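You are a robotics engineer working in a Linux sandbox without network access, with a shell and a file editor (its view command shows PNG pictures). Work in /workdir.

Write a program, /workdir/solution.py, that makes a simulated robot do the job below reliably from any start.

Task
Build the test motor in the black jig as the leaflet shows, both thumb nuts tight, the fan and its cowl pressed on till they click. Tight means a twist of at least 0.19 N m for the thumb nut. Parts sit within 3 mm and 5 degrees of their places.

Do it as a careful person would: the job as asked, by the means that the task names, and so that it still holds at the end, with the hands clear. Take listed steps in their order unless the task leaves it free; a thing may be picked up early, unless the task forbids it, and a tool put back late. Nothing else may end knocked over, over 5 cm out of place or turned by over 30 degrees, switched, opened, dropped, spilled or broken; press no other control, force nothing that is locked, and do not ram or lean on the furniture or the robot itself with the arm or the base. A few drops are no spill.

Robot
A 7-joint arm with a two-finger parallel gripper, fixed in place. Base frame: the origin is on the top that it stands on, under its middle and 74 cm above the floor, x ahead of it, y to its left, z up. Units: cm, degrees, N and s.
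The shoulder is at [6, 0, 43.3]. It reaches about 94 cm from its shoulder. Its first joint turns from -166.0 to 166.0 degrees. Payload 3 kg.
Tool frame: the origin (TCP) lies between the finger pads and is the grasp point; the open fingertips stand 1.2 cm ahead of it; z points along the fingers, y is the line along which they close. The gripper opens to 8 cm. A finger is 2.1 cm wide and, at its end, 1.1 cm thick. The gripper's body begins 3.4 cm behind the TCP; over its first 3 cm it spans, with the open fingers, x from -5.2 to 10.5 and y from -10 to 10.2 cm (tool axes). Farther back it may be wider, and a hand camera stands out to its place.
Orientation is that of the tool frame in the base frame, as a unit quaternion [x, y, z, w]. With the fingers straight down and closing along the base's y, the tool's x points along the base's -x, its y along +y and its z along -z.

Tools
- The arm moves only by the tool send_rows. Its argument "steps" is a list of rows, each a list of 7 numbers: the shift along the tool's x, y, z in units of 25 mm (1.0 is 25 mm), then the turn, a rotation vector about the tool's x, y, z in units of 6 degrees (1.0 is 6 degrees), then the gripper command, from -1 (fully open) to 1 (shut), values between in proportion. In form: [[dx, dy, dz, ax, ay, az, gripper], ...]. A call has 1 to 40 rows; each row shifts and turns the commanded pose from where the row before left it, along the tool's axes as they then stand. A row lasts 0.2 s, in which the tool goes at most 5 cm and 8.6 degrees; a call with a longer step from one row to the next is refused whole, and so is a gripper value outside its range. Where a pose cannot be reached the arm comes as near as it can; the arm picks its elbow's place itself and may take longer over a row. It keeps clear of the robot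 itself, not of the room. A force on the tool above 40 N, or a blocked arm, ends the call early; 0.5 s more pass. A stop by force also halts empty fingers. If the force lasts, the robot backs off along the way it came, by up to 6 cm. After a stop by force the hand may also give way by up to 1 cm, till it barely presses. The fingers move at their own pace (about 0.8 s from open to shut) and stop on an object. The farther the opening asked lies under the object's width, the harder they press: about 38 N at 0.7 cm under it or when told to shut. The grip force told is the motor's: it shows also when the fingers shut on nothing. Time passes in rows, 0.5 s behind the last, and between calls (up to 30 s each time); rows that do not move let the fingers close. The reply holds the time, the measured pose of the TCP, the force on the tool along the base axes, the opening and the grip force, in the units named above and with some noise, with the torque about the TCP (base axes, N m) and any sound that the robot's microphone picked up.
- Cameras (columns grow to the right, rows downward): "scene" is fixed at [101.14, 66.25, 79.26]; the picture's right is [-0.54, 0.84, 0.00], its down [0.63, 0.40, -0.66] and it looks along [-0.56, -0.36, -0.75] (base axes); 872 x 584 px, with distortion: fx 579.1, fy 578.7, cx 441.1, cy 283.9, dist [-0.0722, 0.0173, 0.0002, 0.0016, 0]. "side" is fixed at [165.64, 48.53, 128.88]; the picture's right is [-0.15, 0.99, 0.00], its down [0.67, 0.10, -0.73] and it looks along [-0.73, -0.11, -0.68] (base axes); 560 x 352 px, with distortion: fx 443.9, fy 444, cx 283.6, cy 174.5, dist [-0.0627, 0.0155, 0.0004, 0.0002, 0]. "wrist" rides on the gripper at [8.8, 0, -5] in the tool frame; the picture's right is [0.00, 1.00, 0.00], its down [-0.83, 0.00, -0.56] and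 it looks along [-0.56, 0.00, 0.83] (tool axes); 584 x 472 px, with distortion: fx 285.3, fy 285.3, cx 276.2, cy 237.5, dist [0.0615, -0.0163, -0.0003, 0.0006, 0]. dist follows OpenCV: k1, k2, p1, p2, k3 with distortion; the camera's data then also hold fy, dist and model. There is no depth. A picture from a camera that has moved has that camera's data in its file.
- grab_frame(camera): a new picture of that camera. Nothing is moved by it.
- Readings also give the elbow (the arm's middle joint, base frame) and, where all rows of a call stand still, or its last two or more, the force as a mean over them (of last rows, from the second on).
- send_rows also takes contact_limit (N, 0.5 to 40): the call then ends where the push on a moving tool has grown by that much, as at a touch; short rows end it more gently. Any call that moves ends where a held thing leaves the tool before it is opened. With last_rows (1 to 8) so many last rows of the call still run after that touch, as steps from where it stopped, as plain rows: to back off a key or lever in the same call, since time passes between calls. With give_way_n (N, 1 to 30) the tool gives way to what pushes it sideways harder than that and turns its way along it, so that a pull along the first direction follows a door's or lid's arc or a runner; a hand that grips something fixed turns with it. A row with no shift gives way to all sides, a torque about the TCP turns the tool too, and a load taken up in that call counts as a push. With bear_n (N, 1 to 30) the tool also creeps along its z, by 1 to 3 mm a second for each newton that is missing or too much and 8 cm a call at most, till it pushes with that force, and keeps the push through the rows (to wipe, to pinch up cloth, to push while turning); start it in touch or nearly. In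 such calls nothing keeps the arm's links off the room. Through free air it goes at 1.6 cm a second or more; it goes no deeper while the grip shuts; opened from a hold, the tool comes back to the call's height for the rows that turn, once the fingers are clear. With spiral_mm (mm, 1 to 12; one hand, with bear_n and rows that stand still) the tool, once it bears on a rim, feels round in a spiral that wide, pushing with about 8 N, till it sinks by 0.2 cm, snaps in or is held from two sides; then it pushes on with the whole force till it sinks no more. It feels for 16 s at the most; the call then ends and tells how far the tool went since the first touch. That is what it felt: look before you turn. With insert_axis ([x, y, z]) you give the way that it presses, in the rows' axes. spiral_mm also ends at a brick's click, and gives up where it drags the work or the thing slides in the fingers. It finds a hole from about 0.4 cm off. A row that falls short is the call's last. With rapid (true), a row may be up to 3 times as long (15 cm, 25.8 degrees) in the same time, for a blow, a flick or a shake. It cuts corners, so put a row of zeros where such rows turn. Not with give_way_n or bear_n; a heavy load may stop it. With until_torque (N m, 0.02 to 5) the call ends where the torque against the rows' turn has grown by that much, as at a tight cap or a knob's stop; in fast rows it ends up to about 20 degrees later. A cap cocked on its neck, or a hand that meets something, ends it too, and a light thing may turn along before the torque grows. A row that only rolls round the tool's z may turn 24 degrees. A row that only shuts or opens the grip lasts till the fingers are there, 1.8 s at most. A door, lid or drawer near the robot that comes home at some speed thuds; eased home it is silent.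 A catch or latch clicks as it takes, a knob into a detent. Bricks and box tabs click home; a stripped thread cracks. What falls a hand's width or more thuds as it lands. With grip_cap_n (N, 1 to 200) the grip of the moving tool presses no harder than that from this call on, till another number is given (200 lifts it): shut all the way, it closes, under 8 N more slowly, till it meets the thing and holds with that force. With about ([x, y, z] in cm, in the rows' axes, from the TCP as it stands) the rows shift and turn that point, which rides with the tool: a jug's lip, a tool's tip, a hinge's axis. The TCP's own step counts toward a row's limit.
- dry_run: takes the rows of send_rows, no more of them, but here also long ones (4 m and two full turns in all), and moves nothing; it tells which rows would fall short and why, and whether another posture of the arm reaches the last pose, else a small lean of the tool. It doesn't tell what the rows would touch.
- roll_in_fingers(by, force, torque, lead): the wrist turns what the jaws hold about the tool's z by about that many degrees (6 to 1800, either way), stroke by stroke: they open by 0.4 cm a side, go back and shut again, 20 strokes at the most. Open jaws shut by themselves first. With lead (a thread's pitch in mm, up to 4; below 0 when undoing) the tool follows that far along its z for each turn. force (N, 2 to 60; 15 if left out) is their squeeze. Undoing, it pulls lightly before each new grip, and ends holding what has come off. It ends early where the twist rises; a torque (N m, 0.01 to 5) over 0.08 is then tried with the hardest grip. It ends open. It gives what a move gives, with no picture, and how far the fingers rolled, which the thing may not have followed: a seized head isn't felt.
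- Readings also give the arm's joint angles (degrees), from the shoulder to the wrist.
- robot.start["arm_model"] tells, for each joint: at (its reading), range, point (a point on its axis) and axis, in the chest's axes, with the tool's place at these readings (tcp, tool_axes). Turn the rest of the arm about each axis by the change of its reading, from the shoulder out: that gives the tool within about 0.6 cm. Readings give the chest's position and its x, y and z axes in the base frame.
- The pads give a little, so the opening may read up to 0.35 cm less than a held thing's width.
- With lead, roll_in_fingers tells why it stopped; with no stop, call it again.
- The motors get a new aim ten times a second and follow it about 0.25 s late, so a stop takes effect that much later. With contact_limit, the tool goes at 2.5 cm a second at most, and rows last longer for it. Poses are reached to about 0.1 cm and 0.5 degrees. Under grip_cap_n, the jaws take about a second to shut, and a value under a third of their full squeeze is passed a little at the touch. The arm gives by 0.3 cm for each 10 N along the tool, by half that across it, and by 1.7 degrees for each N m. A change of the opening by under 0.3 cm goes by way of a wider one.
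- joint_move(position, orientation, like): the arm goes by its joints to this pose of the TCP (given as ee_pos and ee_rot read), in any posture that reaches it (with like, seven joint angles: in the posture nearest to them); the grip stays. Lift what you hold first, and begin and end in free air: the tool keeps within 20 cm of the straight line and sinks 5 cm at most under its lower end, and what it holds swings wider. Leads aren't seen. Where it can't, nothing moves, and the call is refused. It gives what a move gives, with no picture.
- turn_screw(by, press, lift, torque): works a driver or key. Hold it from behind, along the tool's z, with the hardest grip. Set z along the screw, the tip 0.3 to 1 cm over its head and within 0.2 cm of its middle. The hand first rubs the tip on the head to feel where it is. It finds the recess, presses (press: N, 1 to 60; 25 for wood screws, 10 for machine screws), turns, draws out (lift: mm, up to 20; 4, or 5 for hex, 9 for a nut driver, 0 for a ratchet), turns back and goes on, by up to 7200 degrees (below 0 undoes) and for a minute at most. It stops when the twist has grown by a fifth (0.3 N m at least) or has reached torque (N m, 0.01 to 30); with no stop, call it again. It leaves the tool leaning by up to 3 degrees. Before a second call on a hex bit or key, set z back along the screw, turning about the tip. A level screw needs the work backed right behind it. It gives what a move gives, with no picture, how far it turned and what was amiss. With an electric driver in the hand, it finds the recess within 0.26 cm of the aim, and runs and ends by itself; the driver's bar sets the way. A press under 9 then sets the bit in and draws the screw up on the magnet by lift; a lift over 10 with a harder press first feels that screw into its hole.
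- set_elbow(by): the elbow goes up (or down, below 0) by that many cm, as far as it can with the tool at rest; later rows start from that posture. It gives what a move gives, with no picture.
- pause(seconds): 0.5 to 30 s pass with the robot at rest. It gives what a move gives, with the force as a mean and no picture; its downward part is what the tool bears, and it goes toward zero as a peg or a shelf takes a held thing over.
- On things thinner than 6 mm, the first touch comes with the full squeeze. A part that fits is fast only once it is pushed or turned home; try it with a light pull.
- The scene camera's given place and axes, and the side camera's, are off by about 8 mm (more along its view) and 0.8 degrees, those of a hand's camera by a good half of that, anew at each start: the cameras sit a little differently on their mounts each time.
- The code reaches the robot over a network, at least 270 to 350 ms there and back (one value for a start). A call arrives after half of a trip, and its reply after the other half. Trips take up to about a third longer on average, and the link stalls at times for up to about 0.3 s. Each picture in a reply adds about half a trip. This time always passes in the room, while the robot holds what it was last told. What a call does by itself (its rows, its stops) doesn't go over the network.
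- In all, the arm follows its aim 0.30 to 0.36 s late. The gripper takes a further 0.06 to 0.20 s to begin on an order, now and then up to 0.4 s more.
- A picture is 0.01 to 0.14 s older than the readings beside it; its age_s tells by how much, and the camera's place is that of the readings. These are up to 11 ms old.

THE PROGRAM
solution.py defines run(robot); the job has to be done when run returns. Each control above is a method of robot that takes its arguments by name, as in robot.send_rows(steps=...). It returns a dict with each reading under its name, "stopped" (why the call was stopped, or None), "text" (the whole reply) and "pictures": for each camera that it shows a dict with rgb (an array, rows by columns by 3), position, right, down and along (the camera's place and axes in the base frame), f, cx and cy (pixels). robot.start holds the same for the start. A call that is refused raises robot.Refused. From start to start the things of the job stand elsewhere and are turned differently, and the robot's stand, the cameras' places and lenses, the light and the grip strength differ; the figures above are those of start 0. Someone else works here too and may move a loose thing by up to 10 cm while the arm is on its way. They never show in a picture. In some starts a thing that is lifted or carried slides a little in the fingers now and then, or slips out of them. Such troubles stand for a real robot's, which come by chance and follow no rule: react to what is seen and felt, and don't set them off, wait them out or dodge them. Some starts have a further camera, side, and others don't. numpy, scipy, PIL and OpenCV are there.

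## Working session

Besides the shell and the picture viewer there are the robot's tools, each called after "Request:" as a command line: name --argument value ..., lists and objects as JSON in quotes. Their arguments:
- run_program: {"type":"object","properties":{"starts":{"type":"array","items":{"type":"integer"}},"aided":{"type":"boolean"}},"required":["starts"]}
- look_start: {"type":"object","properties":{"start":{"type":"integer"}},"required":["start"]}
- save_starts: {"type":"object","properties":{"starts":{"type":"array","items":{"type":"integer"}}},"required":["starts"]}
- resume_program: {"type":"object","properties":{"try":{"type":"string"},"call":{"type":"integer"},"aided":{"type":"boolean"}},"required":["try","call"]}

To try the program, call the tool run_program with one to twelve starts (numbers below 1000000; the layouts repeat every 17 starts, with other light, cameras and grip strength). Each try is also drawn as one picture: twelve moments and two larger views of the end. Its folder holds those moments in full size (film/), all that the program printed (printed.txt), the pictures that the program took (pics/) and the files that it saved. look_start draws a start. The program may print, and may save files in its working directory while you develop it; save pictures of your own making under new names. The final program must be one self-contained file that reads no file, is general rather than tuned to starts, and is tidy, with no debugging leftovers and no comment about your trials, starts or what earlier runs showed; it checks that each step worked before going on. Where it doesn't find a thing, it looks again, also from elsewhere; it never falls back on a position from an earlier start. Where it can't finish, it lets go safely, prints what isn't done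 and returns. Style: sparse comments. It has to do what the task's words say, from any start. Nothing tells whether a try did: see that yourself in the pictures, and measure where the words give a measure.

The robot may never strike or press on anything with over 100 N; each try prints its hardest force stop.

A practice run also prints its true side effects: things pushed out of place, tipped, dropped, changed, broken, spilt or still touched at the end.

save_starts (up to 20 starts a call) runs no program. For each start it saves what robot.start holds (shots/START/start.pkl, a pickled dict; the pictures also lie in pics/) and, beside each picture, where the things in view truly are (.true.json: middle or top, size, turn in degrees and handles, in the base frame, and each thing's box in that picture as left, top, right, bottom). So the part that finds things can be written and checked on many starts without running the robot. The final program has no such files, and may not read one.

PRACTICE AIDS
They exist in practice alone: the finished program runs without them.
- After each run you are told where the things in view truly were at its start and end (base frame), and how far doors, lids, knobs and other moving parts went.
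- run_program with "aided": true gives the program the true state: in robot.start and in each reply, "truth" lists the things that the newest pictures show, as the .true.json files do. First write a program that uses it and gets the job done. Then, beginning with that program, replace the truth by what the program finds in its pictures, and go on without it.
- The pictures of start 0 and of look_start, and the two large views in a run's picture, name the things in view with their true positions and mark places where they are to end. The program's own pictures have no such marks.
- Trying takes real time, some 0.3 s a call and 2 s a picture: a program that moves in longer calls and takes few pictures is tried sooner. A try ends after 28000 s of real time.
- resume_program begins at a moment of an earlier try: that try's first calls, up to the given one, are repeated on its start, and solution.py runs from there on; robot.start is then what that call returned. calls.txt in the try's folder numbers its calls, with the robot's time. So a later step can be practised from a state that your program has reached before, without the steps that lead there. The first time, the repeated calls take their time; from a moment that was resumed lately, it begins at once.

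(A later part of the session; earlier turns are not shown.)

```bash
cd /workdir; cat src/g_job.py
```

```text
# ---------------------------------------------------------------- the job

# The leaflet's steps: the part, its seat in the jig (x and the height of its foot),
# how far above the seat its close fit begins, how far above it a light push may end, and the hand's lean.
Step = namedtuple("Step", "kind x z entry play lean", defaults=[0.27, 0])
STEPS = [
    Step("front shield", 0, 3.0, 0.7),
    Step("bearing", 0, 3.75, 0.55, 0.47, -52),
    Step("stator", 0, 4.0, 0.3),
    Step("rotor", 0, 1.6, 3.4),
    Step("bearing", 0, 9.25, 3.65),
    Step("housing", 0, 4.0, 5.0),
    Step("rear shield", 0, 9.9, 3.0),
    Step("nut", STUD, 11.2, 1.2, 0.87),
    Step("nut", -STUD, 11.2, 1.2, 0.87),
    Step("fan", 0, 11.6, 1.3, 0.77),
    Step("cowl", 0, 11.2, 0.5, 0.37),
]
NUT_TORQUE, PROOF_TORQUE = 0.27, 0.24
FASTENED = "nut", "fan", "cowl"
SEATED = 0.42
RAKE_LEANS = -52, -42, 30, 15


class Job:
    def __init__(self, robot):
        self.parts = [Thing(step.kind, loose=True) for step in STEPS]
        self.arm = Arm(robot, [*self.parts, Thing("block")])
        self.sight = Sight(self.arm)
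        self.motor = []
        self.base = None
        self.part = self.held = self.taken = self.width = None

    def build(self):
        self.sight.explore()
        self.base = self.sight.bench
        for step in STEPS[len(self.motor):]:
            if step.kind in ("front shield", "rear shield"):
                self.persist(self.prepare)
            self.persist(self.add, step)

    def persist(self, action, *arguments):
        for tries_left in range(6, -1, -1):
            try:
                self.tidy()
                return action(*arguments)
            except Failed as trouble:
                if not tries_left:
                    raise
                print(f"Trying again: {trouble}.")

    def tidy(self):
        """After a mishap, puts down what is held, or finds what was lost."""
        arm, part = self.arm, self.part
        if part and arm.width < 0.3:
            trail, self.part, arm.load = arm.trail, None, NO_LOAD
            arm.grip(8)
            self.sight.find_again(part, trail, self.ledges(part))
        elif part:
            self.set_down()
        for part in self.parts:
            if part.pose is None:
                self.sight.find_again(part, [self.base[:3, 3]], self.ledges(part))

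    def ledges(self, part):
        """Places over the bench where a part may have been caught."""
        seats = [raised(self.base @ upright(step.x, 0, step.z), height)[:3, 3] for step in STEPS if step.kind == part.kind
                 for height in np.arange(0, step.entry + 0.5, 0.3)]
        return np.vstack([seats, grid(raised(self.base, 3), 14, 6, 0.4), grid(raised(self.base, 4), 10, 5, 0.4)])

    def prepare(self):
        """Brings out the parts that the motor would bar and, before the rear shield goes on, all that may need it as a rake."""
        motor = Thing("motor")
        self.arm.things.append(motor)
        try:
            for index, part in enumerate(self.parts):
                for _ in range(8 * part.loose):
                    motor.pose = self.base if index > 2 else None
                    grips = GRIPS[part.kind][:1] if self.motor and part.standing else any_grip(part)
                    reach = plan_grasp(self.arm, part, grips, good=0.4, skip=self.parts[:index])
                    motor.pose = None
                    if room(reach) > 0.4 or self.bring_out(part):
                        break
        finally:
            self.arm.things.remove(motor)

    def add(self, step):
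        seat = self.base @ upright(step.x, 0, step.z)
        part = min((part for part in self.parts if part.loose and part.kind == step.kind),
                   key=lambda part: offset(part.shape, part.pose, seat))
        off, grip, skip = offset(part.shape, part.pose, seat, 5), GRIPS[step.kind][0]._replace(lean=step.lean), ()
        if step.lean and off < 1.2:  # it is caught on the rim of its pocket, between the studs
            part.pose = frame(part.pose[:3, 3], seat[:3, :3])
            grip, skip = grip._replace(headings=(90, 270), floor=max(part.pose[2, 3], 4.1), spare=0.7), self.motor[:1]
        if step.kind in FASTENED or off > SEATED:
            self.fetch(step.kind, grip, skip)
            part = self.part
            self.mount(step, seat)
        if step.kind not in FASTENED:
            self.inspect(part, seat)
        part.loose = False
        self.motor.append(part)

    def fetch(self, kind, grip, skip=()):
        """Takes a part with a grip, first moving it to a clear place where that needs it."""
        for _ in range(8):
            parts = [part for part in self.parts if part.loose and part.kind == kind]
            parts = [part for part in parts if part.middle[2] > 3 and norm((part.middle - self.base[:3, 3])[:2]) < 8] or parts
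            rooms = [room(plan_grasp(self.arm, part, [grip], skip=skip)) * part.standing for part in parts]
            if max(rooms) <= 0.5:
                self.bring_out(max(parts, key=lambda part: room(plan_grasp(self.arm, part, any_grip(part)))), grip)
            elif self.pick(parts[np.argmax(rooms)], [grip], skip):
                return
        raise Failed(f"the {kind} could not be taken")

    def bring_out(self, part, grip=None):
        """One move towards having a part stand in a clear place; tells whether it does now."""
        def graspable():
            return room(plan_grasp(self.arm, part, any_grip(part), good=0.25)) > 0.25

        if graspable():
            if self.pick(part):
                self.set_down(grip)
                return part.standing
            return False
        others = sorted((other for other in self.parts if other.loose and other is not part and other.pose is not None),
                        key=lambda other: norm(other.middle - part.middle))
        for plan, count in product((graspable, lambda: self.rake_grip(part)), range(5)):
            with without([other for other in others[:count] if plan is graspable or other.kind != "rear shield"]):
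                found = plan()
            if found and count:
                self.bring_out(others[count - 1])
            elif found:
                self.rake(part, found)
            if found:
                return False
        part.mishaps.clear()
        self.sight.find_again(part, [part.middle])
        raise Failed(f"the hand cannot get at the {part.kind}")

    def rake_grip(self, part):
        """The grip to hold the rear shield with, so that it can push a part into the open; or None."""
        rake = next(other for other in self.parts if other.kind == "rear shield")
        model = Thing(rake.kind, np.eye(4))
        for lean in RAKE_LEANS if rake.loose and rake is not part else ():
            grip = EAR_GRIP._replace(lean=lean)
            sweep = plan_sweep(self.arm, part, rake, inverse(hand_poses(model, grip)[0]))
            if sweep and sweep.merit > FREEING:
                return grip
        return None

    def rake(self, part, grip):
        """Pushes a part out from under the stand with the rear shield."""
        arm, sight = self.arm, self.sight
        if not sight.review(sight.look_at(part.middle, 30, heading(-part.middle), 25), part):
            return
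        self.fetch("rear shield", grip)
        self.check_hold()
        sweep = plan_sweep(arm, part, self.part, self.held)
        if not sweep:
            raise Failed(f"the {part.kind} cannot be pushed out")
        start = part.middle
        outside, beside, *stroke = sweep.poses
        arm.travel(outside, sweep.joints)
        if self.check_hold() > 0.5:
            raise Failed("the rear shield slid in the fingers")
        if not arm.slide(beside, 0.6, contact_limit=7):
            arm.slide(outside)
            raise Failed("the rear shield met something on its way in")
        for pose in stroke:
            arm.slide(pose, 0.6, contact_limit=7)
        part.pose = shifted(part.pose, sweep.end - start * (1, 1, 0))
        self.set_down()
        sight.find_again(part, [sweep.end])

    def pick(self, part, grips=None, skip=()):
        """Grips and lifts a part; tells whether that worked."""
        arm, sight = self.arm, self.sight
        if not sight.review(sight.look_at(part.middle, 28), part):
            return False
        reach = plan_grasp(arm, part, grips or any_grip(part), skip=skip)
        if not reach:
            return False
        part.mishaps.append(reach.held)
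        arm.grip(reach.opening)
        arm.travel(reach.above, reach.joints[-1])
        middle = part.middle
        if not sight.review(sight.snap(), part):
            part.mishaps.pop()
            return False
        pose = part.pose @ inverse(reach.held)
        if norm(rotvec(pose[:3, :3].T @ reach.pose[:3, :3])) > 12:
            pose = shifted(reach.pose, part.middle - middle)
        arm.travel(shifted(pose, reach.way), reach.joints[-1])
        arrived, short = arm.slide(pose, 0.5, contact_limit=5), (inverse(arm.pose) @ pose)[:3, 3]
        if arrived or norm(short) < (0.7 if "out of reach" in arm.stopped else 0.25):
            reach.held, pose = shifted(reach.held, short * (1, 0, 1)), arm.pose
            arm.grip(0)
        if arm.opening or arm.width < 0.5 or abs(arm.width + 0.12 - reach.grip.width) > 0.3 + abs(reach.grip.skew) / 16:
            arm.grip(reach.opening)
            arm.slide(shifted(pose, reach.way))
            sight.find_again(part, [part.middle])
            return False
        self.take(part, reach)
        if not arm.slide(raised(pose, 0.5), 0.25, contact_limit=8):
            self.let_go(reach)
            raise Failed(f"the {part.kind} is stuck")
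        arm.slide(shifted(arm.pose, reach.way), 1.0)
        return True

    def take(self, part, reach):
        self.part, self.taken, self.width = part, in_fingers(part.kind, reach.held), reach.grip.width
        part.pose, part.shape, part.mishaps = None, SHAPES[part.kind], []
        self.hold(self.taken)

    def hold(self, held):
        self.held = held
        self.arm.load = carry(held, self.part.shape.lines[::3, :3])

    def check_hold(self):
        """Measures how the part lies in the fingers; gives how far it has shifted since the last time."""
        before = self.held
        held, support = self.sight.in_hand(self.part, before)
        if support < 0.2:
            return np.inf
        self.hold(held)
        return offset(self.part.shape, held, before)

    def holds_well(self):
        """Whether the part lies in the fingers nearly as it was taken; a nut has to lie along the wrist's axis."""
        x, _, z = (self.held @ inverse(self.taken))[:3, 3]
        tilt = tilt_of(inverse(self.taken) @ self.held)
        return abs(z) < 0.7 and (abs(x) < 0.25 and tilt < 4 if self.part.kind == "nut" else abs(x) < 0.6 and tilt < 10)

    def plan_release(self, pose, skip=(), spare=1.0, yaws=None):
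        """The roomiest way to hold the part at a pose, with the turns that its shape allows."""
        part = self.part
        part.pose = pose
        poses = [pose @ upright(0, 0, 0, yaw) @ inverse(self.held) for yaw in yaws or range(0, 360, part.shape.period or 10)]
        reach = best_reach(self.arm, part, poses, min(self.width + spare, 8), skip)
        part.pose = None
        return reach

    def let_go(self, reach):
        arm, part = self.arm, self.part
        part.pose, arm.load, self.part = arm.pose @ self.held, NO_LOAD, None
        arm.grip(reach.opening)
        arm.slide(shifted(arm.pose, reach.way), 1.0)

    def clear_places(self):
        bench, things = self.sight.bench, self.arm.obstacles()
        places = grid(bench @ upright(0, 4), 76, 28, 2.0)
        space = np.minimum(gaps(things, places + UP, 13.0), gaps(things, places + 6.5 * UP, 13.0))
        space = np.minimum(space, gaps([Thing("motor", bench)], places + 6.5 * UP, 15.0) - 2)
        merit = (space - 0.05 * norm(places - self.arm.pose[:3, 3]) - 0.6 * np.maximum(abs(norm(places) - 54) - 14, 0)
                 - np.maximum(11.5 - inside_bench(bench, places), 0))
        return peaks(spread(places, [heading(bench[:3, 0])]), (merit + 30) * (space > 2.2), 50, 3.9)

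    def plan_set_down(self, grip):
        """A place for the held part, as nearly upright as the hand can turn it, where it can be taken again."""
        part, places = self.part, self.clear_places()
        if next(rests(part.kind, self.held), None) is None:
            self.hold(self.taken)
        for rest in rests(part.kind, self.held):
            tilt, best, best_gap = tilt_of(rest), None, 0.3
            later = Thing(part.kind, rest if tilt > TIPPING[part.kind] else np.eye(4))
            grips, settled = [grip] if later.standing else righting_grips(later)[:3], later.pose
            for index, (place, yaw) in enumerate(product(places, range(0, 360 if tilt else part.shape.period or 1, 45))):
                place = place @ upright(0, 0, 0, yaw)
                space = gaps(self.arm.obstacles(), carry(place @ rest, part.shape.lines[:, :3])).min() - 0.6
                reach = space > best_gap and self.plan_release(place @ rest, (), 1.5, [0] if tilt else None)
                if room(reach) > best_gap:
                    later.pose = place @ settled
                    gap = min(space, reach.gap, max(room(plan_grasp(self.arm, later, grips)), 0.35))
                    if gap > best_gap:
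                        best, best_gap = reach, gap
                if best_gap > max(1.2 - 0.03 * index, 0.75):
                    break
            if best:
                return best
        raise Failed(f"there is no clear place for the {part.kind}")

    def set_down(self, grip=None):
        arm, part = self.arm, self.part
        self.check_hold()
        reach = self.plan_set_down(grip or GRIPS[part.kind][0])
        planned = reach.pose @ self.held
        arm.travel(raised(reach.pose, 2))
        self.check_hold()
        goal = planned @ inverse(self.held)
        arm.jump(raised(goal, 2))
        arm.lower(goal[2, 3] - 0.8, 0.15, 3)
        self.let_go(reach)
        part.pose = planned
        if tilt_of(planned) > 1:
            self.sight.find_again(part, [part.middle])

    def mount(self, step, seat):
        arm, part = self.arm, self.part
        top = max([3.7] + [other.pose[2, 3] + other.shape.height for other in self.motor])
        lift = top + 1.2 - step.z
        skip, spare, yaws = (self.motor[:1], 0.7, (90, 270)) if step.lean else ((), 1.2, None)
        reach = self.plan_release(seat, skip, spare, yaws)
        if not reach:
            raise Failed(f"there is no room for the hand with the {part.kind}")
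        seat = reach.pose @ self.held
        for attempt in range(4):
            arm.travel(raised(reach.pose, lift))
            reach = self.check_hold() < np.inf and self.holds_well() and self.plan_release(seat, skip, spare, [0])
            if not reach:
                raise Failed(f"the {part.kind} slid in the fingers")
            arm.jump(raised(reach.pose, lift))
            if self.insert(step, reach.pose, attempt > 0):
                break
            self.back_out(reach.pose[2, 3] + lift)
        else:
            raise Failed(f"the {part.kind} did not go in")
        if step.kind == "nut" and not self.tighten(reach, seat):
            self.unscrew()
            raise Failed("the nut did not get tight on its seat")
        reach.way = UP * (max(top, step.z + part.shape.height) + 3.2 - reach.pose[2, 3])
        self.let_go(reach)
        part.pose = seat

    def insert(self, step, goal, feel):
        """Lowers the held part into its seat, if need be feeling round for it; tells whether it got there."""
        arm, depth = self.arm, goal[2, 3]

        def sinks(force):
            return arm.lower(depth - 0.5, 0.25, force) - 0.5 < step.play

        arm.clicked = False
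        if arm.slide(raised(goal, step.entry + 0.5), 0.5, contact_limit=5):
            arm.jump(raised(goal, step.entry + 0.5))
        if step.kind == "rear shield" and not self.onto_studs(goal):
            return False
        if not (sinks(4) or sinks(7)):
            if not feel:
                return False
            arm.rows([[0] * 6] * 3, bear_n=8, spiral_mm=4, insert_axis=(-UP @ arm.pose[:3, :3]).tolist())
            arm.pose = frame(arm.measured[:3, 3], arm.pose[:3, :3])
            if not sinks(4) or step.entry < 3.2 and not arm.clicked and self.check_hold() > 0.35:
                return False
        if step.kind in ("fan", "cowl"):
            arm.lower(depth - 1.0, 0.15, 10 if arm.clicked else 22)
            return arm.clicked
        return True

    def onto_studs(self, goal):
        """Starts the rear shield on both studs, but not so far that it jams if one ear misses and tilts it."""
        arm = self.arm
        for shift in (0 * UP, *ring(0.12, 0, 6)):
            arm.jump(raised(shifted(goal, shift), 2.75))
            if arm.slide(raised(arm.pose, -1.0), 0.15, contact_limit=5):
                return self.check_hold() < 0.2
            arm.slide(raised(arm.pose, 0.6), 0.3)
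        return False

    def back_out(self, height):
        """Lifts the held part off the motor; if it has tilted, it is levelled first, lest it jam and pull the motor along."""
        arm = self.arm
        self.check_hold()
        pose = arm.pose @ self.held
        if tilt_of(pose) > 4:
            axis = np.cross(pose[:3, 2], UP)
            levelled = frame(pose[:3, 3], turn(np.degrees(axis)) @ pose[:3, :3])
            arm.slide(raised(levelled, self.part.shape.radius * norm(axis)) @ inverse(self.held), 0.15)
        arm.slide(raised(arm.pose, max(height - arm.pose[2, 3], 0)), 0.5)

    def tighten(self, reach, seat):
        """Runs a nut down and proves its twist with a slow turn; tells whether it is tight and on its seat."""
        arm = self.arm
        for count in range(12):
            arm.roll(by=1800, lead=1, torque=NUT_TORQUE, force=25)
            due = count > 1 or "twist" in arm.stopped
            self.unwind(reach)
            if due:
                arm.grip(0)
                arm.rows([[0, 0, 0, 0, 0, 0.15]] * 40, until_torque=PROOF_TORQUE)
                arm.pose = arm.measured
                if "torque" in arm.stopped:
                    self.hold(inverse(arm.pose) @ seat)
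                    self.check_hold()
                    return (arm.pose @ self.held)[2, 3] < seat[2, 3] + SEATED
        return False

    def unwind(self, reach):
        """Turns the open fingers back round the nut, so that the wrist has room for the next turn."""
        arm = self.arm
        arm.grip(reach.opening + 0.4)
        arm.slide(arm.pose @ upright(0, 0, 0, np.clip(reach.joints[0][6] - arm.joints[6], -170, 170)), contact_limit=5)
        arm.pose = arm.measured
        arm.slide(reach.pose, 0.3, contact_limit=5)

    def unscrew(self):
        arm = self.arm
        for _ in range(8):
            arm.roll(by=-1800, lead=-1, force=40)
            if arm.width < self.width + 0.3:
                break
        arm.grip(0)
        self.hold(self.taken)
        arm.slide(raised(arm.pose, 2.5), 0.5, contact_limit=6)

    def inspect(self, part, seat):
        arm, sight = self.arm, self.sight
        arm.grip(8)
        arm.jump(arm.pose)
        views = [sight.snap(), *sight.look_round(part.middle, 21)]
        for turned in (-60, 60) if part.kind == "front shield" else ():
            views += filter(None, [sight.look_at(part.middle, 19, heading(seat[:3, 0]) + turned, -25)])
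        part.pose = sight.in_seat(part, views)
        if part.pose is None or offset(part.shape, part.pose, seat, 5) > SEATED:
            raise Failed(f"the {part.kind} does not sit in its place")
        part.pose = seat @ upright(0, 0, 0, 180 * (part.pose[:3, 0] @ seat[:3, 0] < 0))
        if part.kind == "front shield":
            part.pose, _, _ = fit(part.shape, seat, views, (0.3, 0.3, 0, 0, 0, 3), sight.screens(part), (16, 4, 3, 2))
            self.base = raised(part.pose, -seat[2, 3])

    def withdraw(self, home):
        """Puts down what is still held and takes the hand away."""
        arm = self.arm
        for _ in range(3):
            with suppress(Failed):
                if self.part and arm.width > 0.3:
                    self.set_down()
        if self.part:
            with suppress(Failed):
                arm.lower(0, 0.5, 3)
            arm.load = NO_LOAD
            arm.grip(min(self.width + 1.5, 8))
        with suppress(Failed):
            if arm.bench is not None:
                arm.rise()
                arm.travel(home)


def run(robot):
    job = Job(robot)
    home = job.arm.pose
    try:
        job.build()
    except Exception as trouble:
        print(f"Not done: {', '.join(step.kind for step in STEPS[len(job.motor):])} ({trouble}).")
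    job.withdraw(home)
```

```bash
cd /workdir; cat src/f_sight.py src/b_find.py
```

```text
# ---------------------------------------------------------------- looking

SEARCH_ORDER = ["housing", "stator", "bearing", "nut", "rear shield", "front shield", "cowl", "block", "fan", "rotor"]
# Merits of a match: worth a closer look, enough after that, enough among known things, and enough in any case.
HINT, FAIR, GOOD, CLEAR = 0.04, 0.13, 0.2, 0.3


class Sight:
    """Finds things with the cameras and keeps their poses up to date."""

    def __init__(self, arm):
        self.arm, self.things = arm, arm.things
        self.mount = inverse(arm.measured) @ View(arm.robot.start["pictures"]["wrist"]).pose
        self.bench = None
        self.unseen = Thing("unseen")
        self.leaflet = Thing("leaflet room")
        self.jig = [Thing("jig"), Thing("jig fittings")]
        self.stand = Thing("stand", np.eye(4))
        self.things += [self.stand, *self.jig, self.leaflet, self.unseen]

    def snap(self, camera="wrist"):
        view = View(self.arm.robot.grab_frame(camera=camera)["pictures"][camera])
        if camera == "wrist":
            view.hand, view.pose = self.arm.pose, self.arm.pose @ self.mount
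            for finger in np.split(finger_points(self.arm.width), 2):
                pixels = view.project(carry(view.hand, np.vstack([finger, finger - 2 * UP])))
                cv2.fillConvexPoly(view.free, cv2.convexHull(pixels.astype(np.int32)), 0)
            view.free = cv2.erode(view.free, np.ones((9, 9)))
        return view

    def screens(self, *skip):
        """The things that may hide others."""
        return self.arm.obstacles((self.unseen, self.leaflet, *skip))

    def look_at(self, point, distance, yaw=None, lean=-15, spread=90):
        """A picture of a point from about that distance and direction; None if the arm cannot get there."""
        yaw = heading(point) if yaw is None else yaw
        changes = [(turned, leant, farther) for turned in range(-spread, spread + 1, 15)
                   for leant in (0, 12, -12, 25, -25, 40) for farther in (0, 5)]
        refusals = 0
        for turned, leant, farther in sorted(changes, key=lambda c: abs(c[0]) / 2 + abs(c[1]) + 4 * c[2]):
            pose = hand_at(point, yaw + turned, lean + leant)
            pose = shifted(pose, -pose[:3, :3] @ (self.mount[:3, 2] * (distance + farther) + self.mount[:3, 3]))
            joints = self.arm.posture(pose)
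            if joints is not None and joints[3] < MOST_FOLDED and self.arm.clearance(joints)[0] > 1.5 and refusals < 3:
                try:
                    self.arm.travel(pose, joints)
                    return self.snap()
                except Slipped:
                    raise
                except Failed:
                    refusals += 1
        return None

    def place_bench(self, pose):
        self.bench = self.arm.bench = self.unseen.pose = self.jig[0].pose = self.jig[1].pose = pose

    def find_bench(self):
        """Finds the jig, the leaflet behind it and the wall; gives the leaflet's pose against the jig's."""
        cameras = [name for name in ("scene", "side") if name in self.arm.robot.start["pictures"]]
        for aside in (0, 0, 25, -50):
            if aside:
                self.arm.jump(upright(0, 0, 0, aside) @ raised(self.arm.pose, max(42 - self.arm.pose[2, 3], 0)))
            for view in map(self.snap, cameras):
                merit, jig, _ = best_match(search(SHAPES["jig"], grid(upright(40, 0), 70, 130, 0.6), [view], count=1,
                                                  yaws=(yaw, yaw + 10)) for yaw in range(0, 180, 20))
                if merit < 0.22:
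                    continue
                bench = max((jig, jig @ upright(0, 0, 0, 180)),
                            key=lambda pose: view.colour("mat", view.project(grid(pose @ upright(0, 23), 80, 6, 1))).mean())
                merit, leaflet, _ = search(SHAPES["leaflet"], grid(bench @ upright(0, 27), 60, 22, 0.7), [view], count=3,
                                           yaws=heading(bench[:3, 0]) + np.arange(-20, 21, 4))
                if merit > 0.08:
                    self.place_bench(bench)
                    self.leaflet.pose = shifted(leaflet, -2 * bench[:3, 1])
                    self.things.append(Thing("wall", bench))
                    return inverse(bench) @ leaflet
        raise Failed("the jig and the leaflet were not found")

    def survey(self):
        outwards = np.sign(self.bench[:3, 0] @ self.bench[:3, 3])
        out = heading(self.bench[:3, 0] * outwards)
        stops = [(0, -3, 0), (20, -3, 0), (36, -3, 0), (36, 15, 0), (20, 15, 0), (0, 15, 0),
                 (-12, 15, 180), (-28, 15, 180), (-28, -3, 180), (-12, -3, 180)]
        views = [self.look_at(carry(self.bench, vec((along * outwards, across, 0)))[0], 36, out + turned, -12)
                 for along, across, turned in stops]
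        return [view for view in views if view]

    def under_stand(self):
        views = [self.look_at(vec(x, y, 0), 34, yaw, 22) for x, y, yaw in ((13, 0, 180), (12, 12, 215), (8, 17, 255))]
        return [view for view in views if view]

    def calibrate(self, views):
        """Measures the jig's pose and the hand camera's place on its mount together."""
        shape, fittings = self.jig[0].shape, self.jig[1]
        corners = shell((-7.5, -3.5, 3), (7.5, 3.5, 3), 7.5)
        seen = []
        for view in views:
            if view.shows(view.project(carry(self.bench, corners))).mean() > 0.8:
                merit, pose, _ = search(shape, grid(self.bench, 9, 9, 0.4), [view], count=1,
                                        yaws=heading(self.bench[:3, 0]) + np.arange(-8, 9, 4))
                if merit > 0.05:
                    fittings.pose = pose
                    pose, support, _ = fit(shape, pose, [view], (0.5, 0.5, 0.5, 1, 1, 2), [fittings], (6, 4, 3, 2))
                    if support > 0.3:
                        seen.append((view, view.project(carry(pose, corners))))
        if len(seen) < 4:
            raise Failed("the hand camera did not see the jig often enough")

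        def misses(x):
            points = carry(self.bench @ upright(x[0], x[1], 0, x[2]), corners)
            return np.ravel([view.project(points, view.hand @ nudged(self.mount, x[3:])) - pixels for view, pixels in seen])

        x = least_squares(misses, np.zeros(9), loss="soft_l1").x
        self.place_bench(self.bench @ upright(x[0], x[1], 0, x[2]))
        self.mount = nudged(self.mount, x[3:])
        for view in views:
            view.pose = view.hand @ self.mount
        pose, _, change = fit(shape, self.bench, views, (1, 1, 0, 0, 0, 2), [fittings], (3, 2, 1.5, 1.5),
                              mount_slack=(0.4, 0.4, 0.4, 0.6, 0.6, 0.6))
        self.place_bench(pose)
        self.mount = self.mount @ change

    def align_fingertips(self, views):
        """Swings the camera's place about the far point that the jig has fixed, till the fingertips show where they are."""
        views = [copy(view) for view in views]
        for view in views:
            view.pose, view.free = self.mount, np.ones_like(view.free)
        tips, support, _ = fit(SHAPES["open fingertips"], np.eye(4), views, (0, 0, 0.25, 0.8, 0.8, 0), (), (12, 4, 2, 1.5),
                               rest=inverse(self.mount @ frame(28 * UP)))
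        if support > 0.55:
            self.mount = inverse(tips) @ self.mount

    def explore(self):
        """Finds the fixtures and all parts."""
        leaflet = self.find_bench()
        views = self.survey()
        out = heading(self.bench[:3, 3])
        for turned, lean in (110, -10), (55, -35), (0, 10), (-55, -35), (-110, -10), (180, -30):
            views += filter(None, [self.look_at(self.bench[:3, 3] + 3 * UP, 22, out + turned, lean, 30)])
        self.calibrate(views)
        self.align_fingertips(views)
        rough = self.bench @ leaflet
        fine, support, _ = fit(SHAPES["leaflet"], rough, views, (2, 2, 0, 0, 0, 3), self.screens(), (20, 10, 3, 2))
        self.leaflet.pose = fine if support > 0.55 else shifted(rough, -1.5 * self.bench[:3, 1])
        for more, least in product((list, self.under_stand), (CLEAR, GOOD)):
            views += more() if self.missing() and least == CLEAR else []
            for thing in self.missing():
                match = self.match(thing, [thing.shape], [self.mat()], views)
                thing.pose = match.pose if match.merit > least else None
        for thing in self.missing():
            self.hunt(thing, [thing.shape], [self.mat()], views)
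        self.unseen.pose = None

    def mat(self):
        """The places on the mat that nothing takes up."""
        places = grid(self.bench @ upright(0, 7), 108, 48, 0.4)
        screens = self.screens()
        places = places[(gaps(screens, places + 0.7 * UP, 1.0) > 0.6) & (gaps([self.leaflet], places) > -1.5)]
        return places[gaps([other for other in screens if other.kind == "rotor"], places + 5 * UP, 1.0) > 0.6]

    def missing(self):
        things = [thing for thing in self.things if thing.pose is None and thing.kind in SEARCH_ORDER]
        return sorted(things, key=lambda thing: SEARCH_ORDER.index(thing.kind))

    def match(self, thing, looks, regions, views):
        return best_match(search(look, places, views, self.screens(thing)) for look in looks for places in regions)

    def examine(self, thing, looks, regions, point, views):
        """The best match round a point in closer pictures, also for a thing that has come to rest on another."""
        screens = self.screens(thing)
        views = facing(self.look_round(point, 22) + views, point, [self.stand])[:3]
        resting = self.match(thing, looks, [places[norm(places[:, :2] - point[:2]) < 7] for places in regions], views)
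        if 0 < resting.merit < 1.5 * CLEAR:
            resting = best_match([resting, loosened(resting, views, screens, False)])
        if resting.merit > CLEAR * (1 if resting.shape is looks[0] else 1.4) or len(looks) == 1:
            return resting
        places = np.vstack([grid(frame((*point[:2], height)), 11, 11, 0.5) for height in np.arange(0, 4.1, 0.8)])
        matches = [search(look, places, views, screens) for look in looks]
        propped = best_match(loosened(match, views, screens, True) for match in [resting, *matches] if match.merit > 0)
        return propped if propped.merit > 1.2 * resting.merit + 0.03 else resting

    def hunt(self, thing, looks, regions, views):
        """Follows up the best matches for a thing; tells whether it was found."""
        for _ in range(3):
            match = self.match(thing, looks, regions, views)
            if match.merit < HINT:
                break
            point = carry(match.pose, match.shape.middle[None])[0]
            if match.merit < CLEAR or match.shape is not looks[0]:
                match = self.examine(thing, looks, regions, point, views)
            if match.merit > FAIR:
                thing.pose, thing.shape = match.pose, match.shape
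                return True
            regions = [places[norm(places[:, :2] - point[:2]) > 5] for places in regions]
        return False

    def recognise(self, part, view):
        """How well a view shows a part near its last pose, and the pose that it shows."""
        screens, spin = self.screens(part), 6 * bool(part.shape.period)
        pose, support = (refit if spin else fit)(part.shape, part.pose, [view], (0.6, 0.6, 0, 0, 0, spin), screens,
                                                 (16, 3, 2, 1.5))[:2]
        return support * max(likeness(part.shape, pose[None], [view])[0], 0.3 * (not part.standing)), pose

    def in_view(self, part, view):
        points = carry(part.pose, part.shape.spots[0][1])
        return view.shows(view.project(points)).mean() > 0.8 and behind(self.screens(part), view.eye, points).mean() < 0.3

    def review(self, view, target):
        """Checks the loose parts in a view and finds those that were moved; tells whether all had stayed."""
        doubted = []
        for part in self.screens() if view else ():
            if part.loose and norm(part.middle - view.eye) < 42 and self.in_view(part, view):
                merit, pose = self.recognise(part, view)
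                if merit < 1.5 * HINT:
                    doubted.append((part, part.middle))
                elif part is target:
                    part.pose = pose
        for part, middle in doubted:
            self.find_again(part, [middle])
        return all(norm(part.middle - middle) < 0.5 for part, middle in doubted)

    def find_again(self, part, trail, ledges=NO_LOAD):
        """Looks for a part from two sides along a trail, then all over the bench and under the stand."""
        part.pose = None
        self.arm.rise()
        self.unseen.pose = self.bench
        try:
            spots = np.linspace(trail[0], trail[-1], int(norm(trail[-1] - trail[0]) / 18) + 1) * (1, 1, 0)
            views = [view for spot in spots for view in self.look_round(spot, 34)]
            for more, farthest in (list, 16), (self.survey, np.inf), (self.under_stand, np.inf):
                views += more()
                regions = [places[norm(places[:, None, :2] - spots[:, :2]).min(1) < farthest] for places in (self.mat(), ledges)]
                if self.hunt(part, LOOKS[part.kind], regions, views):
                    return
        finally:
            self.unseen.pose = None
        raise Failed(f"the {part.kind} was not found")

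    def look_round(self, point, distance):
        """Pictures of a point from two sides; from low down if it lies under the stand."""
        if behind([self.stand], point + 30 * UP, point[None])[0]:
            views = [self.look_at(point, 32, heading(vec(-10, 0, 0) - point) + turned, 25, 15) for turned in (-20, 20)]
        else:
            views = [self.look_at(point, distance, heading(point) + turned, -15) for turned in (-50, 50)]
        return [view for view in views if view]

    def in_hand(self, part, held):
        """The part's pose in the fingers, which let it slide and turn between them only, and the fit's support."""
        view, spin, screens = self.snap(), 6 * bool(part.shape.period), self.screens(part)
        stayed = fit(part.shape, view.hand @ held, [view], (0.3, 0.03, 0.3, 0, 0, spin), screens, (8, 4, 3, 2), rest=held)[:2]
        slid = refit(part.shape, view.hand @ held, [view], (0.5, 0.03, 0.6, 0.3, 6, spin), screens, (24, 10, 4, 3, 2), held)
        doubt = min(1.3 + 0.015 * (180 - tilt_of(held)), 2)  # a part that is held aslant shows its tilt poorly
        pose, support = slid if slid[1] > doubt * stayed[1] else stayed
        seen = inverse(view.hand) @ pose
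        ray, shift = self.mount[:3, 3] / norm(self.mount[:3, 3]), (seen @ inverse(held))[:3, 3]
        unsure = ray * (ray @ shift) * (norm(np.cross(ray, shift)) < 0.15)
        return shifted(seen, -vec(unsure[0], shift[1], unsure[2])), support

    def in_seat(self, part, views):
        """Where a part that was just put in shows, measured against the jig; None if it does not show."""
        jig, spin = self.jig[0], 3 * bool(part.shape.period)
        for view in views:
            fit(jig.shape, jig.pose, [view], np.zeros(6), self.screens(jig), (4, 3, 2),
                mount_slack=(0.1, 0.1, 0.1, 0.4, 0.4, 0.4))
        pose, support, _ = fit(part.shape, part.pose, views, (0.4, 0.4, 0.4, 3, 3, spin), self.screens(part), (16, 4, 3, 2))
        return raised(pose, max(part.pose[2, 3] - pose[2, 3], 0)) if support > 0.3 else None


def offset(shape, pose, other, depth=np.inf):
    """How far a part's edges, to a depth under its top, lie apart in two poses, but for turns that its shape allows."""
    change, points = inverse(other) @ pose, shape.lines[shape.lines[:, 2] > shape.height - depth, :3]
    yaw = heading(change[:3, 0])
    change = change @ upright(0, 0, 0, (wrap(yaw, shape.period) if shape.period else 0) - yaw)
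    return np.percentile(norm(carry(change, points) - points), 90)


# ---------------------------------------------------------------- searching

def likeness(shape, poses, views, hidden=(), groups=None):
    """For each pose, how well the pictures show the shape's colours there; with three, the worst is left out.

    A dull colour counts for little where a known thing can account for it."""
    middles = carry(poses, shape.spots[0][1].mean(0)[None])[:, 0]
    scores = np.full((len(views), len(poses)), np.nan)
    for score, view in zip(scores, views):
        seen = np.flatnonzero(view.shows(view.project(middles)))
        seen = seen[~behind(hidden, view.eye, middles[seen])]
        score[seen], tops = 1, view.heights(hidden if len(seen) else ())
        for colour, points in shape.spots[:groups]:
            seen = seen[score[seen] > 0.02]
            points = carry(poses[seen], points)
            pixels = view.project(points)
            shares, known = view.colour(colour, pixels), view.sample(pixels, tops) > points[..., 2] - 0.2
            if colour.startswith("not "):
                shares = np.maximum(shares, known)
                shares = 0.3 + np.minimum(shares, np.roll(shares, points.shape[1] // 2, 1))
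            elif colour not in VIVID:
                shares = shares * (1 - 0.65 * known)
            score[seen] *= np.minimum(shares.mean(1), 1)
    count = np.isfinite(scores).sum(0)
    worst = np.where(count > 2, np.nan_to_num(scores, nan=1).min(0, initial=1), 0)
    return (np.nansum(scores, 0) - worst) / (count - (count > 2) + 0.3)


def grid(middle, length, width, step):
    """Places on the bench round a pose."""
    x, y = np.meshgrid(*(np.arange(-side / 2, side / 2 + 1e-6, step) for side in (length, width)))
    return carry(middle, np.c_[x.ravel(), y.ravel(), 0 * x.ravel()])


def spread(places, yaws, rest=np.eye(4)):
    poses = np.tile([upright(0, 0, 0, yaw) @ rest for yaw in yaws], (len(places), 1, 1, 1))
    poses[..., :3, 3] += places[:, None]
    return poses.reshape(-1, 4, 4)


def peaks(poses, scores, count, apart=3.0):
    found = []
    while len(found) < count and len(scores) and scores.max() > 0.05:
        found.append(poses[scores.argmax()])
        others = norm(poses[:, :2, 3] - found[-1][:2, 3]) > apart
        poses, scores = poses[others], scores[others]
    return found


def facing(views, point, hidden=()):
    """The views that show a point, the nearest first."""
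    views = [view for view in views if view.shows(view.project(point)) and not behind(hidden, view.eye, point[None])[0]]
    return sorted(views, key=lambda view: norm(view.eye - point))


Match = namedtuple("Match", "merit pose shape")
NO_MATCH = Match(0.0, None, None)


def best_match(matches):
    """The best of some matches; in doubt a thing is taken to stand."""
    return max(matches, default=NO_MATCH,
               key=lambda match: match.merit and match.merit * (1.3 if tilt_of(match.pose) < 10 else 1))


def judge(shape, pose, support, views, hidden):
    """A match whose merit counts its edges, its colours and how little it runs into the bench or other things."""
    points = carry(pose, shape.lines[:, :3])
    clash = np.mean(np.minimum(gaps(hidden, points, 1.0, True), points[:, 2] + 0.1) < -0.3)
    return Match(support * likeness(shape, pose[None], views, hidden)[0] * max(1 - 3 * clash, 0), pose, shape)


def search(shape, places, views, hidden=(), count=5, yaws=None):
    """The best match for a shape that rests on one of the places."""
    if yaws is None:
        rough = likeness(shape, spread(places, [0], shape.rest), views, hidden, groups=2)
        places = places[np.argsort(-rough)[:min(1200, (rough > 0.08).sum())]]
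        yaws = np.arange(0, shape.period or 1, 10)
    poses, found = spread(places, yaws, shape.rest), []
    for pose in peaks(poses, likeness(shape, poses, views, hidden), count):
        near = facing(views, carry(pose, shape.middle[None])[0], hidden)[:4]
        pose, support, _ = fit(shape, pose, near, (0.8, 0.8, 0, 0, 0, 8 * (len(yaws) > 1)), hidden, (12, 2, 1.5))
        found.append(judge(shape, pose, support, near, hidden))
    return best_match(found)


def loosened(match, views, hidden, propped):
    """A match after a wider fit; if propped, it may also rise and lean, but only onto another thing."""
    shape = match.shape
    centred = shifted(shape.rest, -carry(shape.rest, shape.middle[None])[0])
    turns = 9 * ((abs(shape.rest[:3, 2]) < 0.99) | bool(len(shape.boxes)))
    slack = vec(0.7, 0.7, 0.7, *turns) * (1, 1, propped, propped, propped, 1)
    pose, support = refit(shape, match.pose, views, slack, hidden, (24, 10, 3, 2, 1.5), centred)
    if propped and gaps(hidden, carry(pose, shape.lines[:, :3])).min() > 0.5:
        return NO_MATCH
    return judge(shape, pose, support, views, hidden)
```

```bash
cd /workdir; cat src/b_see.py; sed -n 1,40p src/b_shapes.py | head -5; cat t38.py; cat t37.py | head -50; cat t26.py | head -60
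```

```text
# ---------------------------------------------------------------- pictures

# Lowest and highest warmth, greenness and lightness, as logarithms against the mat's.
COLOURS = {
    "mat": ((-0.15, -0.08, -9), (0.15, 0.2, 0.7)),
    "pale": ((0.0, -0.3, -0.6), (0.3, -0.115, 9)),
    "grey": ((-0.15, -0.35, -9), (0.2, -0.1, 9)),
    "dark": ((-0.2, -0.45, -9), (1.5, 0.1, -0.7)),
    "black": ((-0.15, -0.35, -9), (0.2, -0.1, -0.05)),
    "white": ((-0.05, -0.3, 0.25), (0.35, -0.13, 9)),
    "blue": ((-9, -0.1, -9), (-0.55, 0.4, 9)),
    "yellow": ((0.3, -0.1, -9), (9, 0.6, 9)),
    "copper": ((0.4, -0.3, -9), (9, -0.08, 9)),
    "orange": ((0.3, -9, -9), (9, -0.22, 9)),
}
COLOUR_BLUR = 0.12, 0.045, 0.35
VIVID = "blue", "yellow", "copper", "orange"


def strength(change, brightness):
    return np.clip(change / brightness / 0.12 - 0.3, 0, 1)


class View:
    """A picture with the pose of its camera (x right, y down, z ahead)."""

    def __init__(self, picture):
        self.smooth = cv2.GaussianBlur(np.array(picture["rgb"], np.float32, order="C"), (0, 0), 0.6)
        axes = np.array([picture["right"], picture["down"], picture["along"]], float).T
        self.pose = frame(picture["position"], turn(rotvec(axes)))
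        self.focal = vec(picture["f"], picture.get("fy", picture["f"]))
        self.centre = vec(picture["cx"], picture["cy"])
        self.dist = vec(*picture.get("dist", [0] * 5))
        self.size = vec(*self.smooth.shape[1::-1])
        self.free = np.full(self.smooth.shape[:2], 255, np.uint8)
        self.hand = None

    @property
    def eye(self):
        return self.pose[:3, 3]

    def project(self, points, pose=None):
        pose = self.pose if pose is None else pose
        local = (points - pose[:3, 3]) @ pose[:3, :3]
        x, y = np.moveaxis(np.clip(local[..., :2] / np.maximum(local[..., 2:], 1e-3), -1.7, 1.7), -1, 0)
        k1, k2, p1, p2, k3 = self.dist
        r = x * x + y * y
        bend = 1 + r * (k1 + r * (k2 + r * k3))
        return np.stack([x * bend + 2 * p1 * x * y + p2 * (r + 2 * x * x),
                         y * bend + 2 * p2 * x * y + p1 * (r + 2 * y * y)], -1) * self.focal + self.centre

    def shows(self, pixels):
        column, row = np.moveaxis(np.clip(pixels, 0, self.size - 1).astype(int), -1, 0)
        return ((pixels > 3) & (pixels < self.size - 4)).all(-1) & (self.free[row, column] > 0)

    @staticmethod
    def sample(pixels, image):
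        count = pixels.size // 2
        grid = np.resize(pixels.astype(np.float32), (count // 256 + 1, 256, 2))
        values = cv2.remap(image, grid, None, cv2.INTER_LINEAR, borderMode=cv2.BORDER_REPLICATE)
        return values.reshape(-1, *image.shape[2:])[:count].reshape(pixels.shape[:-1] + image.shape[2:])

    @cached_property
    def maps(self):
        """For each colour, how well each pixel fits it, from 0 to 255."""
        red, green, blue = np.moveaxis(np.log(self.smooth + 6), -1, 0)
        tones = np.array([red - blue, green - (red + blue) / 2, (red + green + blue) / 3])
        plain = np.vstack([tones[:, (abs(tones[0]) < 0.3) & (green > 4)].T[::7], (0, 0.2, 4.7)])
        mat = plain[plain[:, 1] >= 0.72 * np.percentile(plain[:, 1], 95)]
        tones -= np.median(mat, 0).astype(np.float32)[:, None, None]
        tones[1] -= 0.12 * np.clip(-1.4 - tones[2], 0, 1)  # the darkest places count as grey
        maps = {}
        for name, limits in COLOURS.items():
            beyond = [np.maximum(low - tone, tone - high) / blur for tone, low, high, blur in zip(tones, *limits, COLOUR_BLUR)]
            maps[name] = np.clip(1 - np.max(beyond, 0), 0, 1)
        change = np.hypot(*(norm(np.gradient(self.smooth, axis=axis)) for axis in (0, 1)))
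        edge = cv2.dilate(strength(change, norm(self.smooth) + 25), np.ones((3, 3)))
        maps.update(edge=edge, metal=np.maximum(edge, 0.8 * maps["pale"]), smooth=1 - 0.6 * edge)
        return {name: (255 * shares).astype(np.uint8) for name, shares in maps.items()}

    def colour(self, name, pixels):
        """How well pixels fit a colour, from 0 to 1."""
        if name.startswith("not "):
            return np.maximum(self.colour("mat", pixels), 1 - self.colour(name[4:], pixels))
        return self.sample(pixels, self.maps[name]) / np.float32(255)

    def heights(self, things):
        """For each pixel, the top of the small things that cover it."""
        tops = np.full(self.free.shape, -1, np.float32)
        blocks = [carry(thing.pose, block) for thing in things if thing.shape.reach < 12 for block in thing.shape.hulls]
        for block in sorted(blocks, key=lambda block: block[:, 2].max()):
            if ((block - self.eye) @ self.pose[:3, 2]).min() > 1:
                cv2.fillConvexPoly(tops, cv2.convexHull(self.project(block).astype(np.int32)), block[:, 2].max())
        return cv2.dilate(tops, np.ones((7, 7)))

    def crossings(self, points, tangents, reach):
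        """Scans across an edge at each point: its pixel, its normal, and the change and level of colour on the way."""
        pixels = self.project(points)
        along = self.project(points + 0.01 * tangents) - pixels
        along /= norm(along)[:, None] + 1e-9
        across = along[:, ::-1] * (-1, 1)
        line = pixels[:, None] + np.arange(-reach - 0.5, reach + 0.6, 0.25)[:, None] * across[:, None]
        colours = sum(self.sample(line + k * along[:, None], self.smooth) for k in (-1, 0, 1)) / 3
        return pixels, across, norm(colours[:, 4:] - colours[:, :-4]), norm(colours[:, 2:-2]) + 25


# ---------------------------------------------------------------- shapes

def ring(radius, z, count=8):
    return np.array([level(angle) * radius + UP * z for angle in np.arange(count) * 360 / count])


def box_gap(points, low, high):
    out = np.maximum(low - points, points - high)
    return norm(np.maximum(out, 0)) + np.minimum(out.max(-1), 0)


class Shape:
    """Tubes (inner and outer radius, foot, top, x), boxes (two corners), drawn circles (radius, z, x) and strokes (two ends).

    Spots are pairs of a colour and the points where it shows."""

    def __init__(self, tubes=(), boxes=(), circles=(), strokes=(), spots=(), period=0, rest=np.eye(4)):
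        self.spots = [(colour, np.vstack(points)) for colour, *points in spots]
        self.period, self.rest = period, rest
        self.tubes = np.array([(*tube, 0)[:5] for tube in tubes], float).reshape(-1, 5)
        self.boxes = np.array(boxes, float).reshape(-1, 2, 3)
        circles = [(*circle, 0)[:3] for circle in circles]
        for inner, outer, foot, top, x in self.tubes:
            circles += [(r, z, x) for r in (inner, outer) for z in (foot, top) if r > 0]
        lines = [self.line(start, (end - start) / norm(end - start), norm(end - start), 0.1) for start, end in strokes]
        for radius, z, x in circles:
            angle = np.linspace(0, 2 * np.pi, int(14 + 14 * radius), endpoint=False)
            cos, sin = np.cos(angle), np.sin(angle)
            lines.append(np.c_[x + radius * cos, radius * sin, 0 * cos + z, -sin, cos, 0 * cos])
        for corners in self.boxes:
            for axis in range(3):
                for side in range(4):
                    start = corners[np.insert([side % 2, side // 2], axis, 0), range(3)]
                    lines.append(self.line(start, np.eye(3)[axis], corners[1, axis] - corners[0, axis]))
        self.lines = np.vstack(lines)
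        self.hulls = [np.array(list(product(*corners.T))) for corners in self.boxes]
        self.hulls += [np.vstack([ring(outer, foot), ring(outer, top)]) + (x, 0, 0) for _, outer, foot, top, x in self.tubes]
        self.radius = norm(self.lines[:, :2]).max()
        self.height = self.lines[:, 2].max()
        self.middle = (self.lines[:, :3].min(0) + self.lines[:, :3].max(0)) / 2
        self.reach = norm(self.lines[:, :3] - self.middle).max()

    @staticmethod
    def line(start, direction, length, step=0.3):
        count = int(length / step)
        steps = (np.arange(count) + 0.5) * length / max(count, 1)
        return np.c_[start + steps[:, None] * direction, np.tile(direction, (count, 1))]

    def blocks(self, eye, points, skin=0.03):
        """Which points it hides from the eye, both in its own frame."""
        ray = points - eye
        ray[abs(ray) < 1e-9] = 1e-9
        hidden = np.zeros(len(points), bool)
        for inner, outer, foot, top, x in self.tubes:
            ends = (vec(foot - skin / 3, top - skin)[:, None] - eye[2]) / ray[:, 2]
            first, last = np.clip(ends.min(0), 0, 1), np.clip(ends.max(0), 0, 1)
            start, flat = eye[:2] - (x, 0), ray[:, :2]
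            nearest = np.clip(-flat @ start / (flat ** 2).sum(1), first, last)
            radii = norm(start + np.array([nearest, first, last])[..., None] * flat)
            hidden |= (last > first) & (radii[0] < outer - skin) & (radii[1:].max(0) > inner + skin * (inner > 0))
        for low, high in self.boxes:
            ends = (np.array([low + skin, high - skin])[:, None] - eye) / ray
            hidden |= np.maximum(ends.min(0).max(1), 0) < np.minimum(ends.max(0).min(1), 1)
        return hidden

    def gap(self, points, hollow=False):
        """The distance of points in its own frame from it, with the tubes taken as solid unless asked."""
        gaps = [box_gap(points, low, high) for low, high in self.boxes]
        for inner, outer, foot, top, x in self.tubes:
            flat = np.stack([np.hypot(points[..., 0] - x, points[..., 1]), points[..., 2]], -1)
            gaps.append(box_gap(flat, (inner * hollow or -outer, foot), (outer, top)))
        return np.min(gaps, 0)

    def outline(self, eye):
        """Points and tangents of the edges that the eye sees, in its own frame."""
        lines = [self.lines]
        for _, outer, foot, top, x in self.tubes:
            towards = eye - (x, 0, 0)
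            if norm(towards[:2]) > outer + 0.5:
                spread = np.degrees(np.arccos(outer / norm(towards[:2])))
                lines += [self.line(level(heading(towards) + side * spread) * outer + (x, 0, foot), UP, top - foot)
                          for side in (-1, 1)]
        lines = np.vstack(lines)
        return lines[~self.blocks(eye, lines[:, :3])]


def both_ends(*items):
    return [(*item[:-1], side * item[-1]) for item in items for side in (-1, 1)]

from t37 import *
SEL=eval(sys.argv[2]) if len(sys.argv)>2 else None
for run,kind,n,near,c,tilt in sorted(CASES,key=lambda c:(c[1],c[5]))[int(sys.argv[1])::2]:
    if near or tilt<5 and (n+len(kind))%3 and kind not in('cowl','rotor','rear shield') and c[2]<SHAPES[kind].height/2+.3:continue
    if SEL and (kind,tilt) not in SEL:continue
    job,S,part,views=case(run,kind,n);t0=time.time()
    if not all(v.shows(v.project(c)) for v in views):continue
    nxt=[k for k in CASES if k[:3]==(run,kind,n+2) and k[3]]
    close=[loadr(run,n+1),loadr(run,n+2)] if nxt else []
    S.look_round=lambda *a:close
    regions=[p[norm(p[:,:2]-c[:2])<14] for p in(S.mat(),job.ledges(part))]
    notes=[];ex=S.examine
    def exam(*a):
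        m=ex(*a);notes.append(f'{m.merit:.2f}');return m
    S.examine=exam
    ok=S.hunt(part,LOOKS[kind],regions,views)
    print(f'{kind} {tilt} {run[2:3]}_{run[9:]} {n}{"n"*len(nxt)}',f'-> {tilt_of(part.pose):.0f} e{norm(part.middle-c):.1f}' if ok else 'NONE',*notes,f'{time.time()-t0:.0f}s',flush=True)
from cases import *
def case(run,kind,n):
    job,v=jobfrom(run,n);S=job.sight;views=[loadr(run,n-1),v]
    S.unseen.pose=None
    blk=[t for t in job.arm.things if t.kind=='block'][0]
    if blk.pose is not None:blk.pose=S.bench@upright(13.05,15.55)
    part=[p for p in job.parts if p.kind==kind and p.pose is None];part=(part or [p for p in job.parts if p.kind==kind])[0];part.pose=None
    return job,S,part,views
if __name__=='__main__':
  for run,kind,n,near,c,tilt in sorted(CASES,key=lambda c:(c[1],c[5]))[int(sys.argv[1])::2]:
    if tilt<5 and (n+len(kind))%3 and kind not in('cowl','rotor'):continue
    job,S,part,views=case(run,kind,n);t0=time.time()
    if not all(v.shows(v.project(c)) for v in views):continue
    places=grid(frame(c*(1,1,0)),24,24,.4);screens=S.screens(part)
    free=places[(gaps(screens,places+UP*.7,3.)>.6)&(gaps([S.leaflet],places)>-1)]
    out=[]
    for look in LOOKS[kind]:
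        m,P=search(look,free,views,screens)
        if P is None:out.append('-');continue
        e=norm(carry(P,look.middle[None])[0]-c);out.append(f'{tilt_of(P):.0f}:{m:.2f}'+('!%.0f'%e if e>1 else ''))
    print(f'{kind} {tilt} {run[:3]}_{run[9:]} {n}{"n"*near}',*out,flush=True)
from t40 import *
if __name__=='__main__':
  for s in map(int,sys.argv[1:]):
    j=setup(s,0);t0=time.time();out=[]
    def pick(part,grips=None,skip=()):
        r=plan_grasp(j.arm,part,grips or any_grip(part));out.append(f'pick {part.kind} {r.grip[5:]} {r.gap:.1f}')
        j.take(part,r);j.arm.pose=r.above;j.arm.joints=r.joints[-1];j.arm.width=r.grip.width;return True
    def set_down(g=None):
        r=j.plan_set_down(g or GRIPS[j.part.kind][0]);n=len(j.arm.route(raised(r.pose,2),j.arm.posture(raised(r.pose,2)),[]));j.part.pose=r.pose@j.held;j.arm.load=NO_LOAD;out.append(f'down {j.part.pose[:2,3].round()} {r.gap:.1f} legs {n}');j.part=None
    def rake(part,grip):
        j.fetch('rear shield',grip);w=plan_sweep(j.arm,part,j.part,j.held);out.append(f'RAKE {part.kind} {grip.lean} {w.merit:.1f} inside {[inside_bench(j.base,(P@j.held)[None,:3,3])[0].round().item() for P in w.poses[:4]]} legs {len(j.arm.route(w.poses[0],w.joints,[]))}')
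        j.arm.pose=w.poses[-1];j.arm.joints=j.arm.posture(j.arm.pose,w.joints)
        part.pose=upright(*w.end);set_down()
    j.pick,j.set_down,j.rake=pick,set_down,rake
    try:
        for step,p in zip(STEPS,j.parts):
            if step.kind in('front shield','rear shield'):j.prepare();out.append('/')
            j.fetch(step.kind,GRIPS[step.kind][0]._replace(lean=step.lean));out.pop();p=j.part;p.pose=j.base@upright(step.x,0,step.z);p.loose=False;j.motor.append(p);j.part=None;j.arm.load=NO_LOAD
    except Failed as e:out.append(f'FAILED {e}')
    print(s,len(out),"|".join(o[:28] for o in out if o[0] in "RFp/"),"%.0fs"%(time.time()-t0),flush=True)
```

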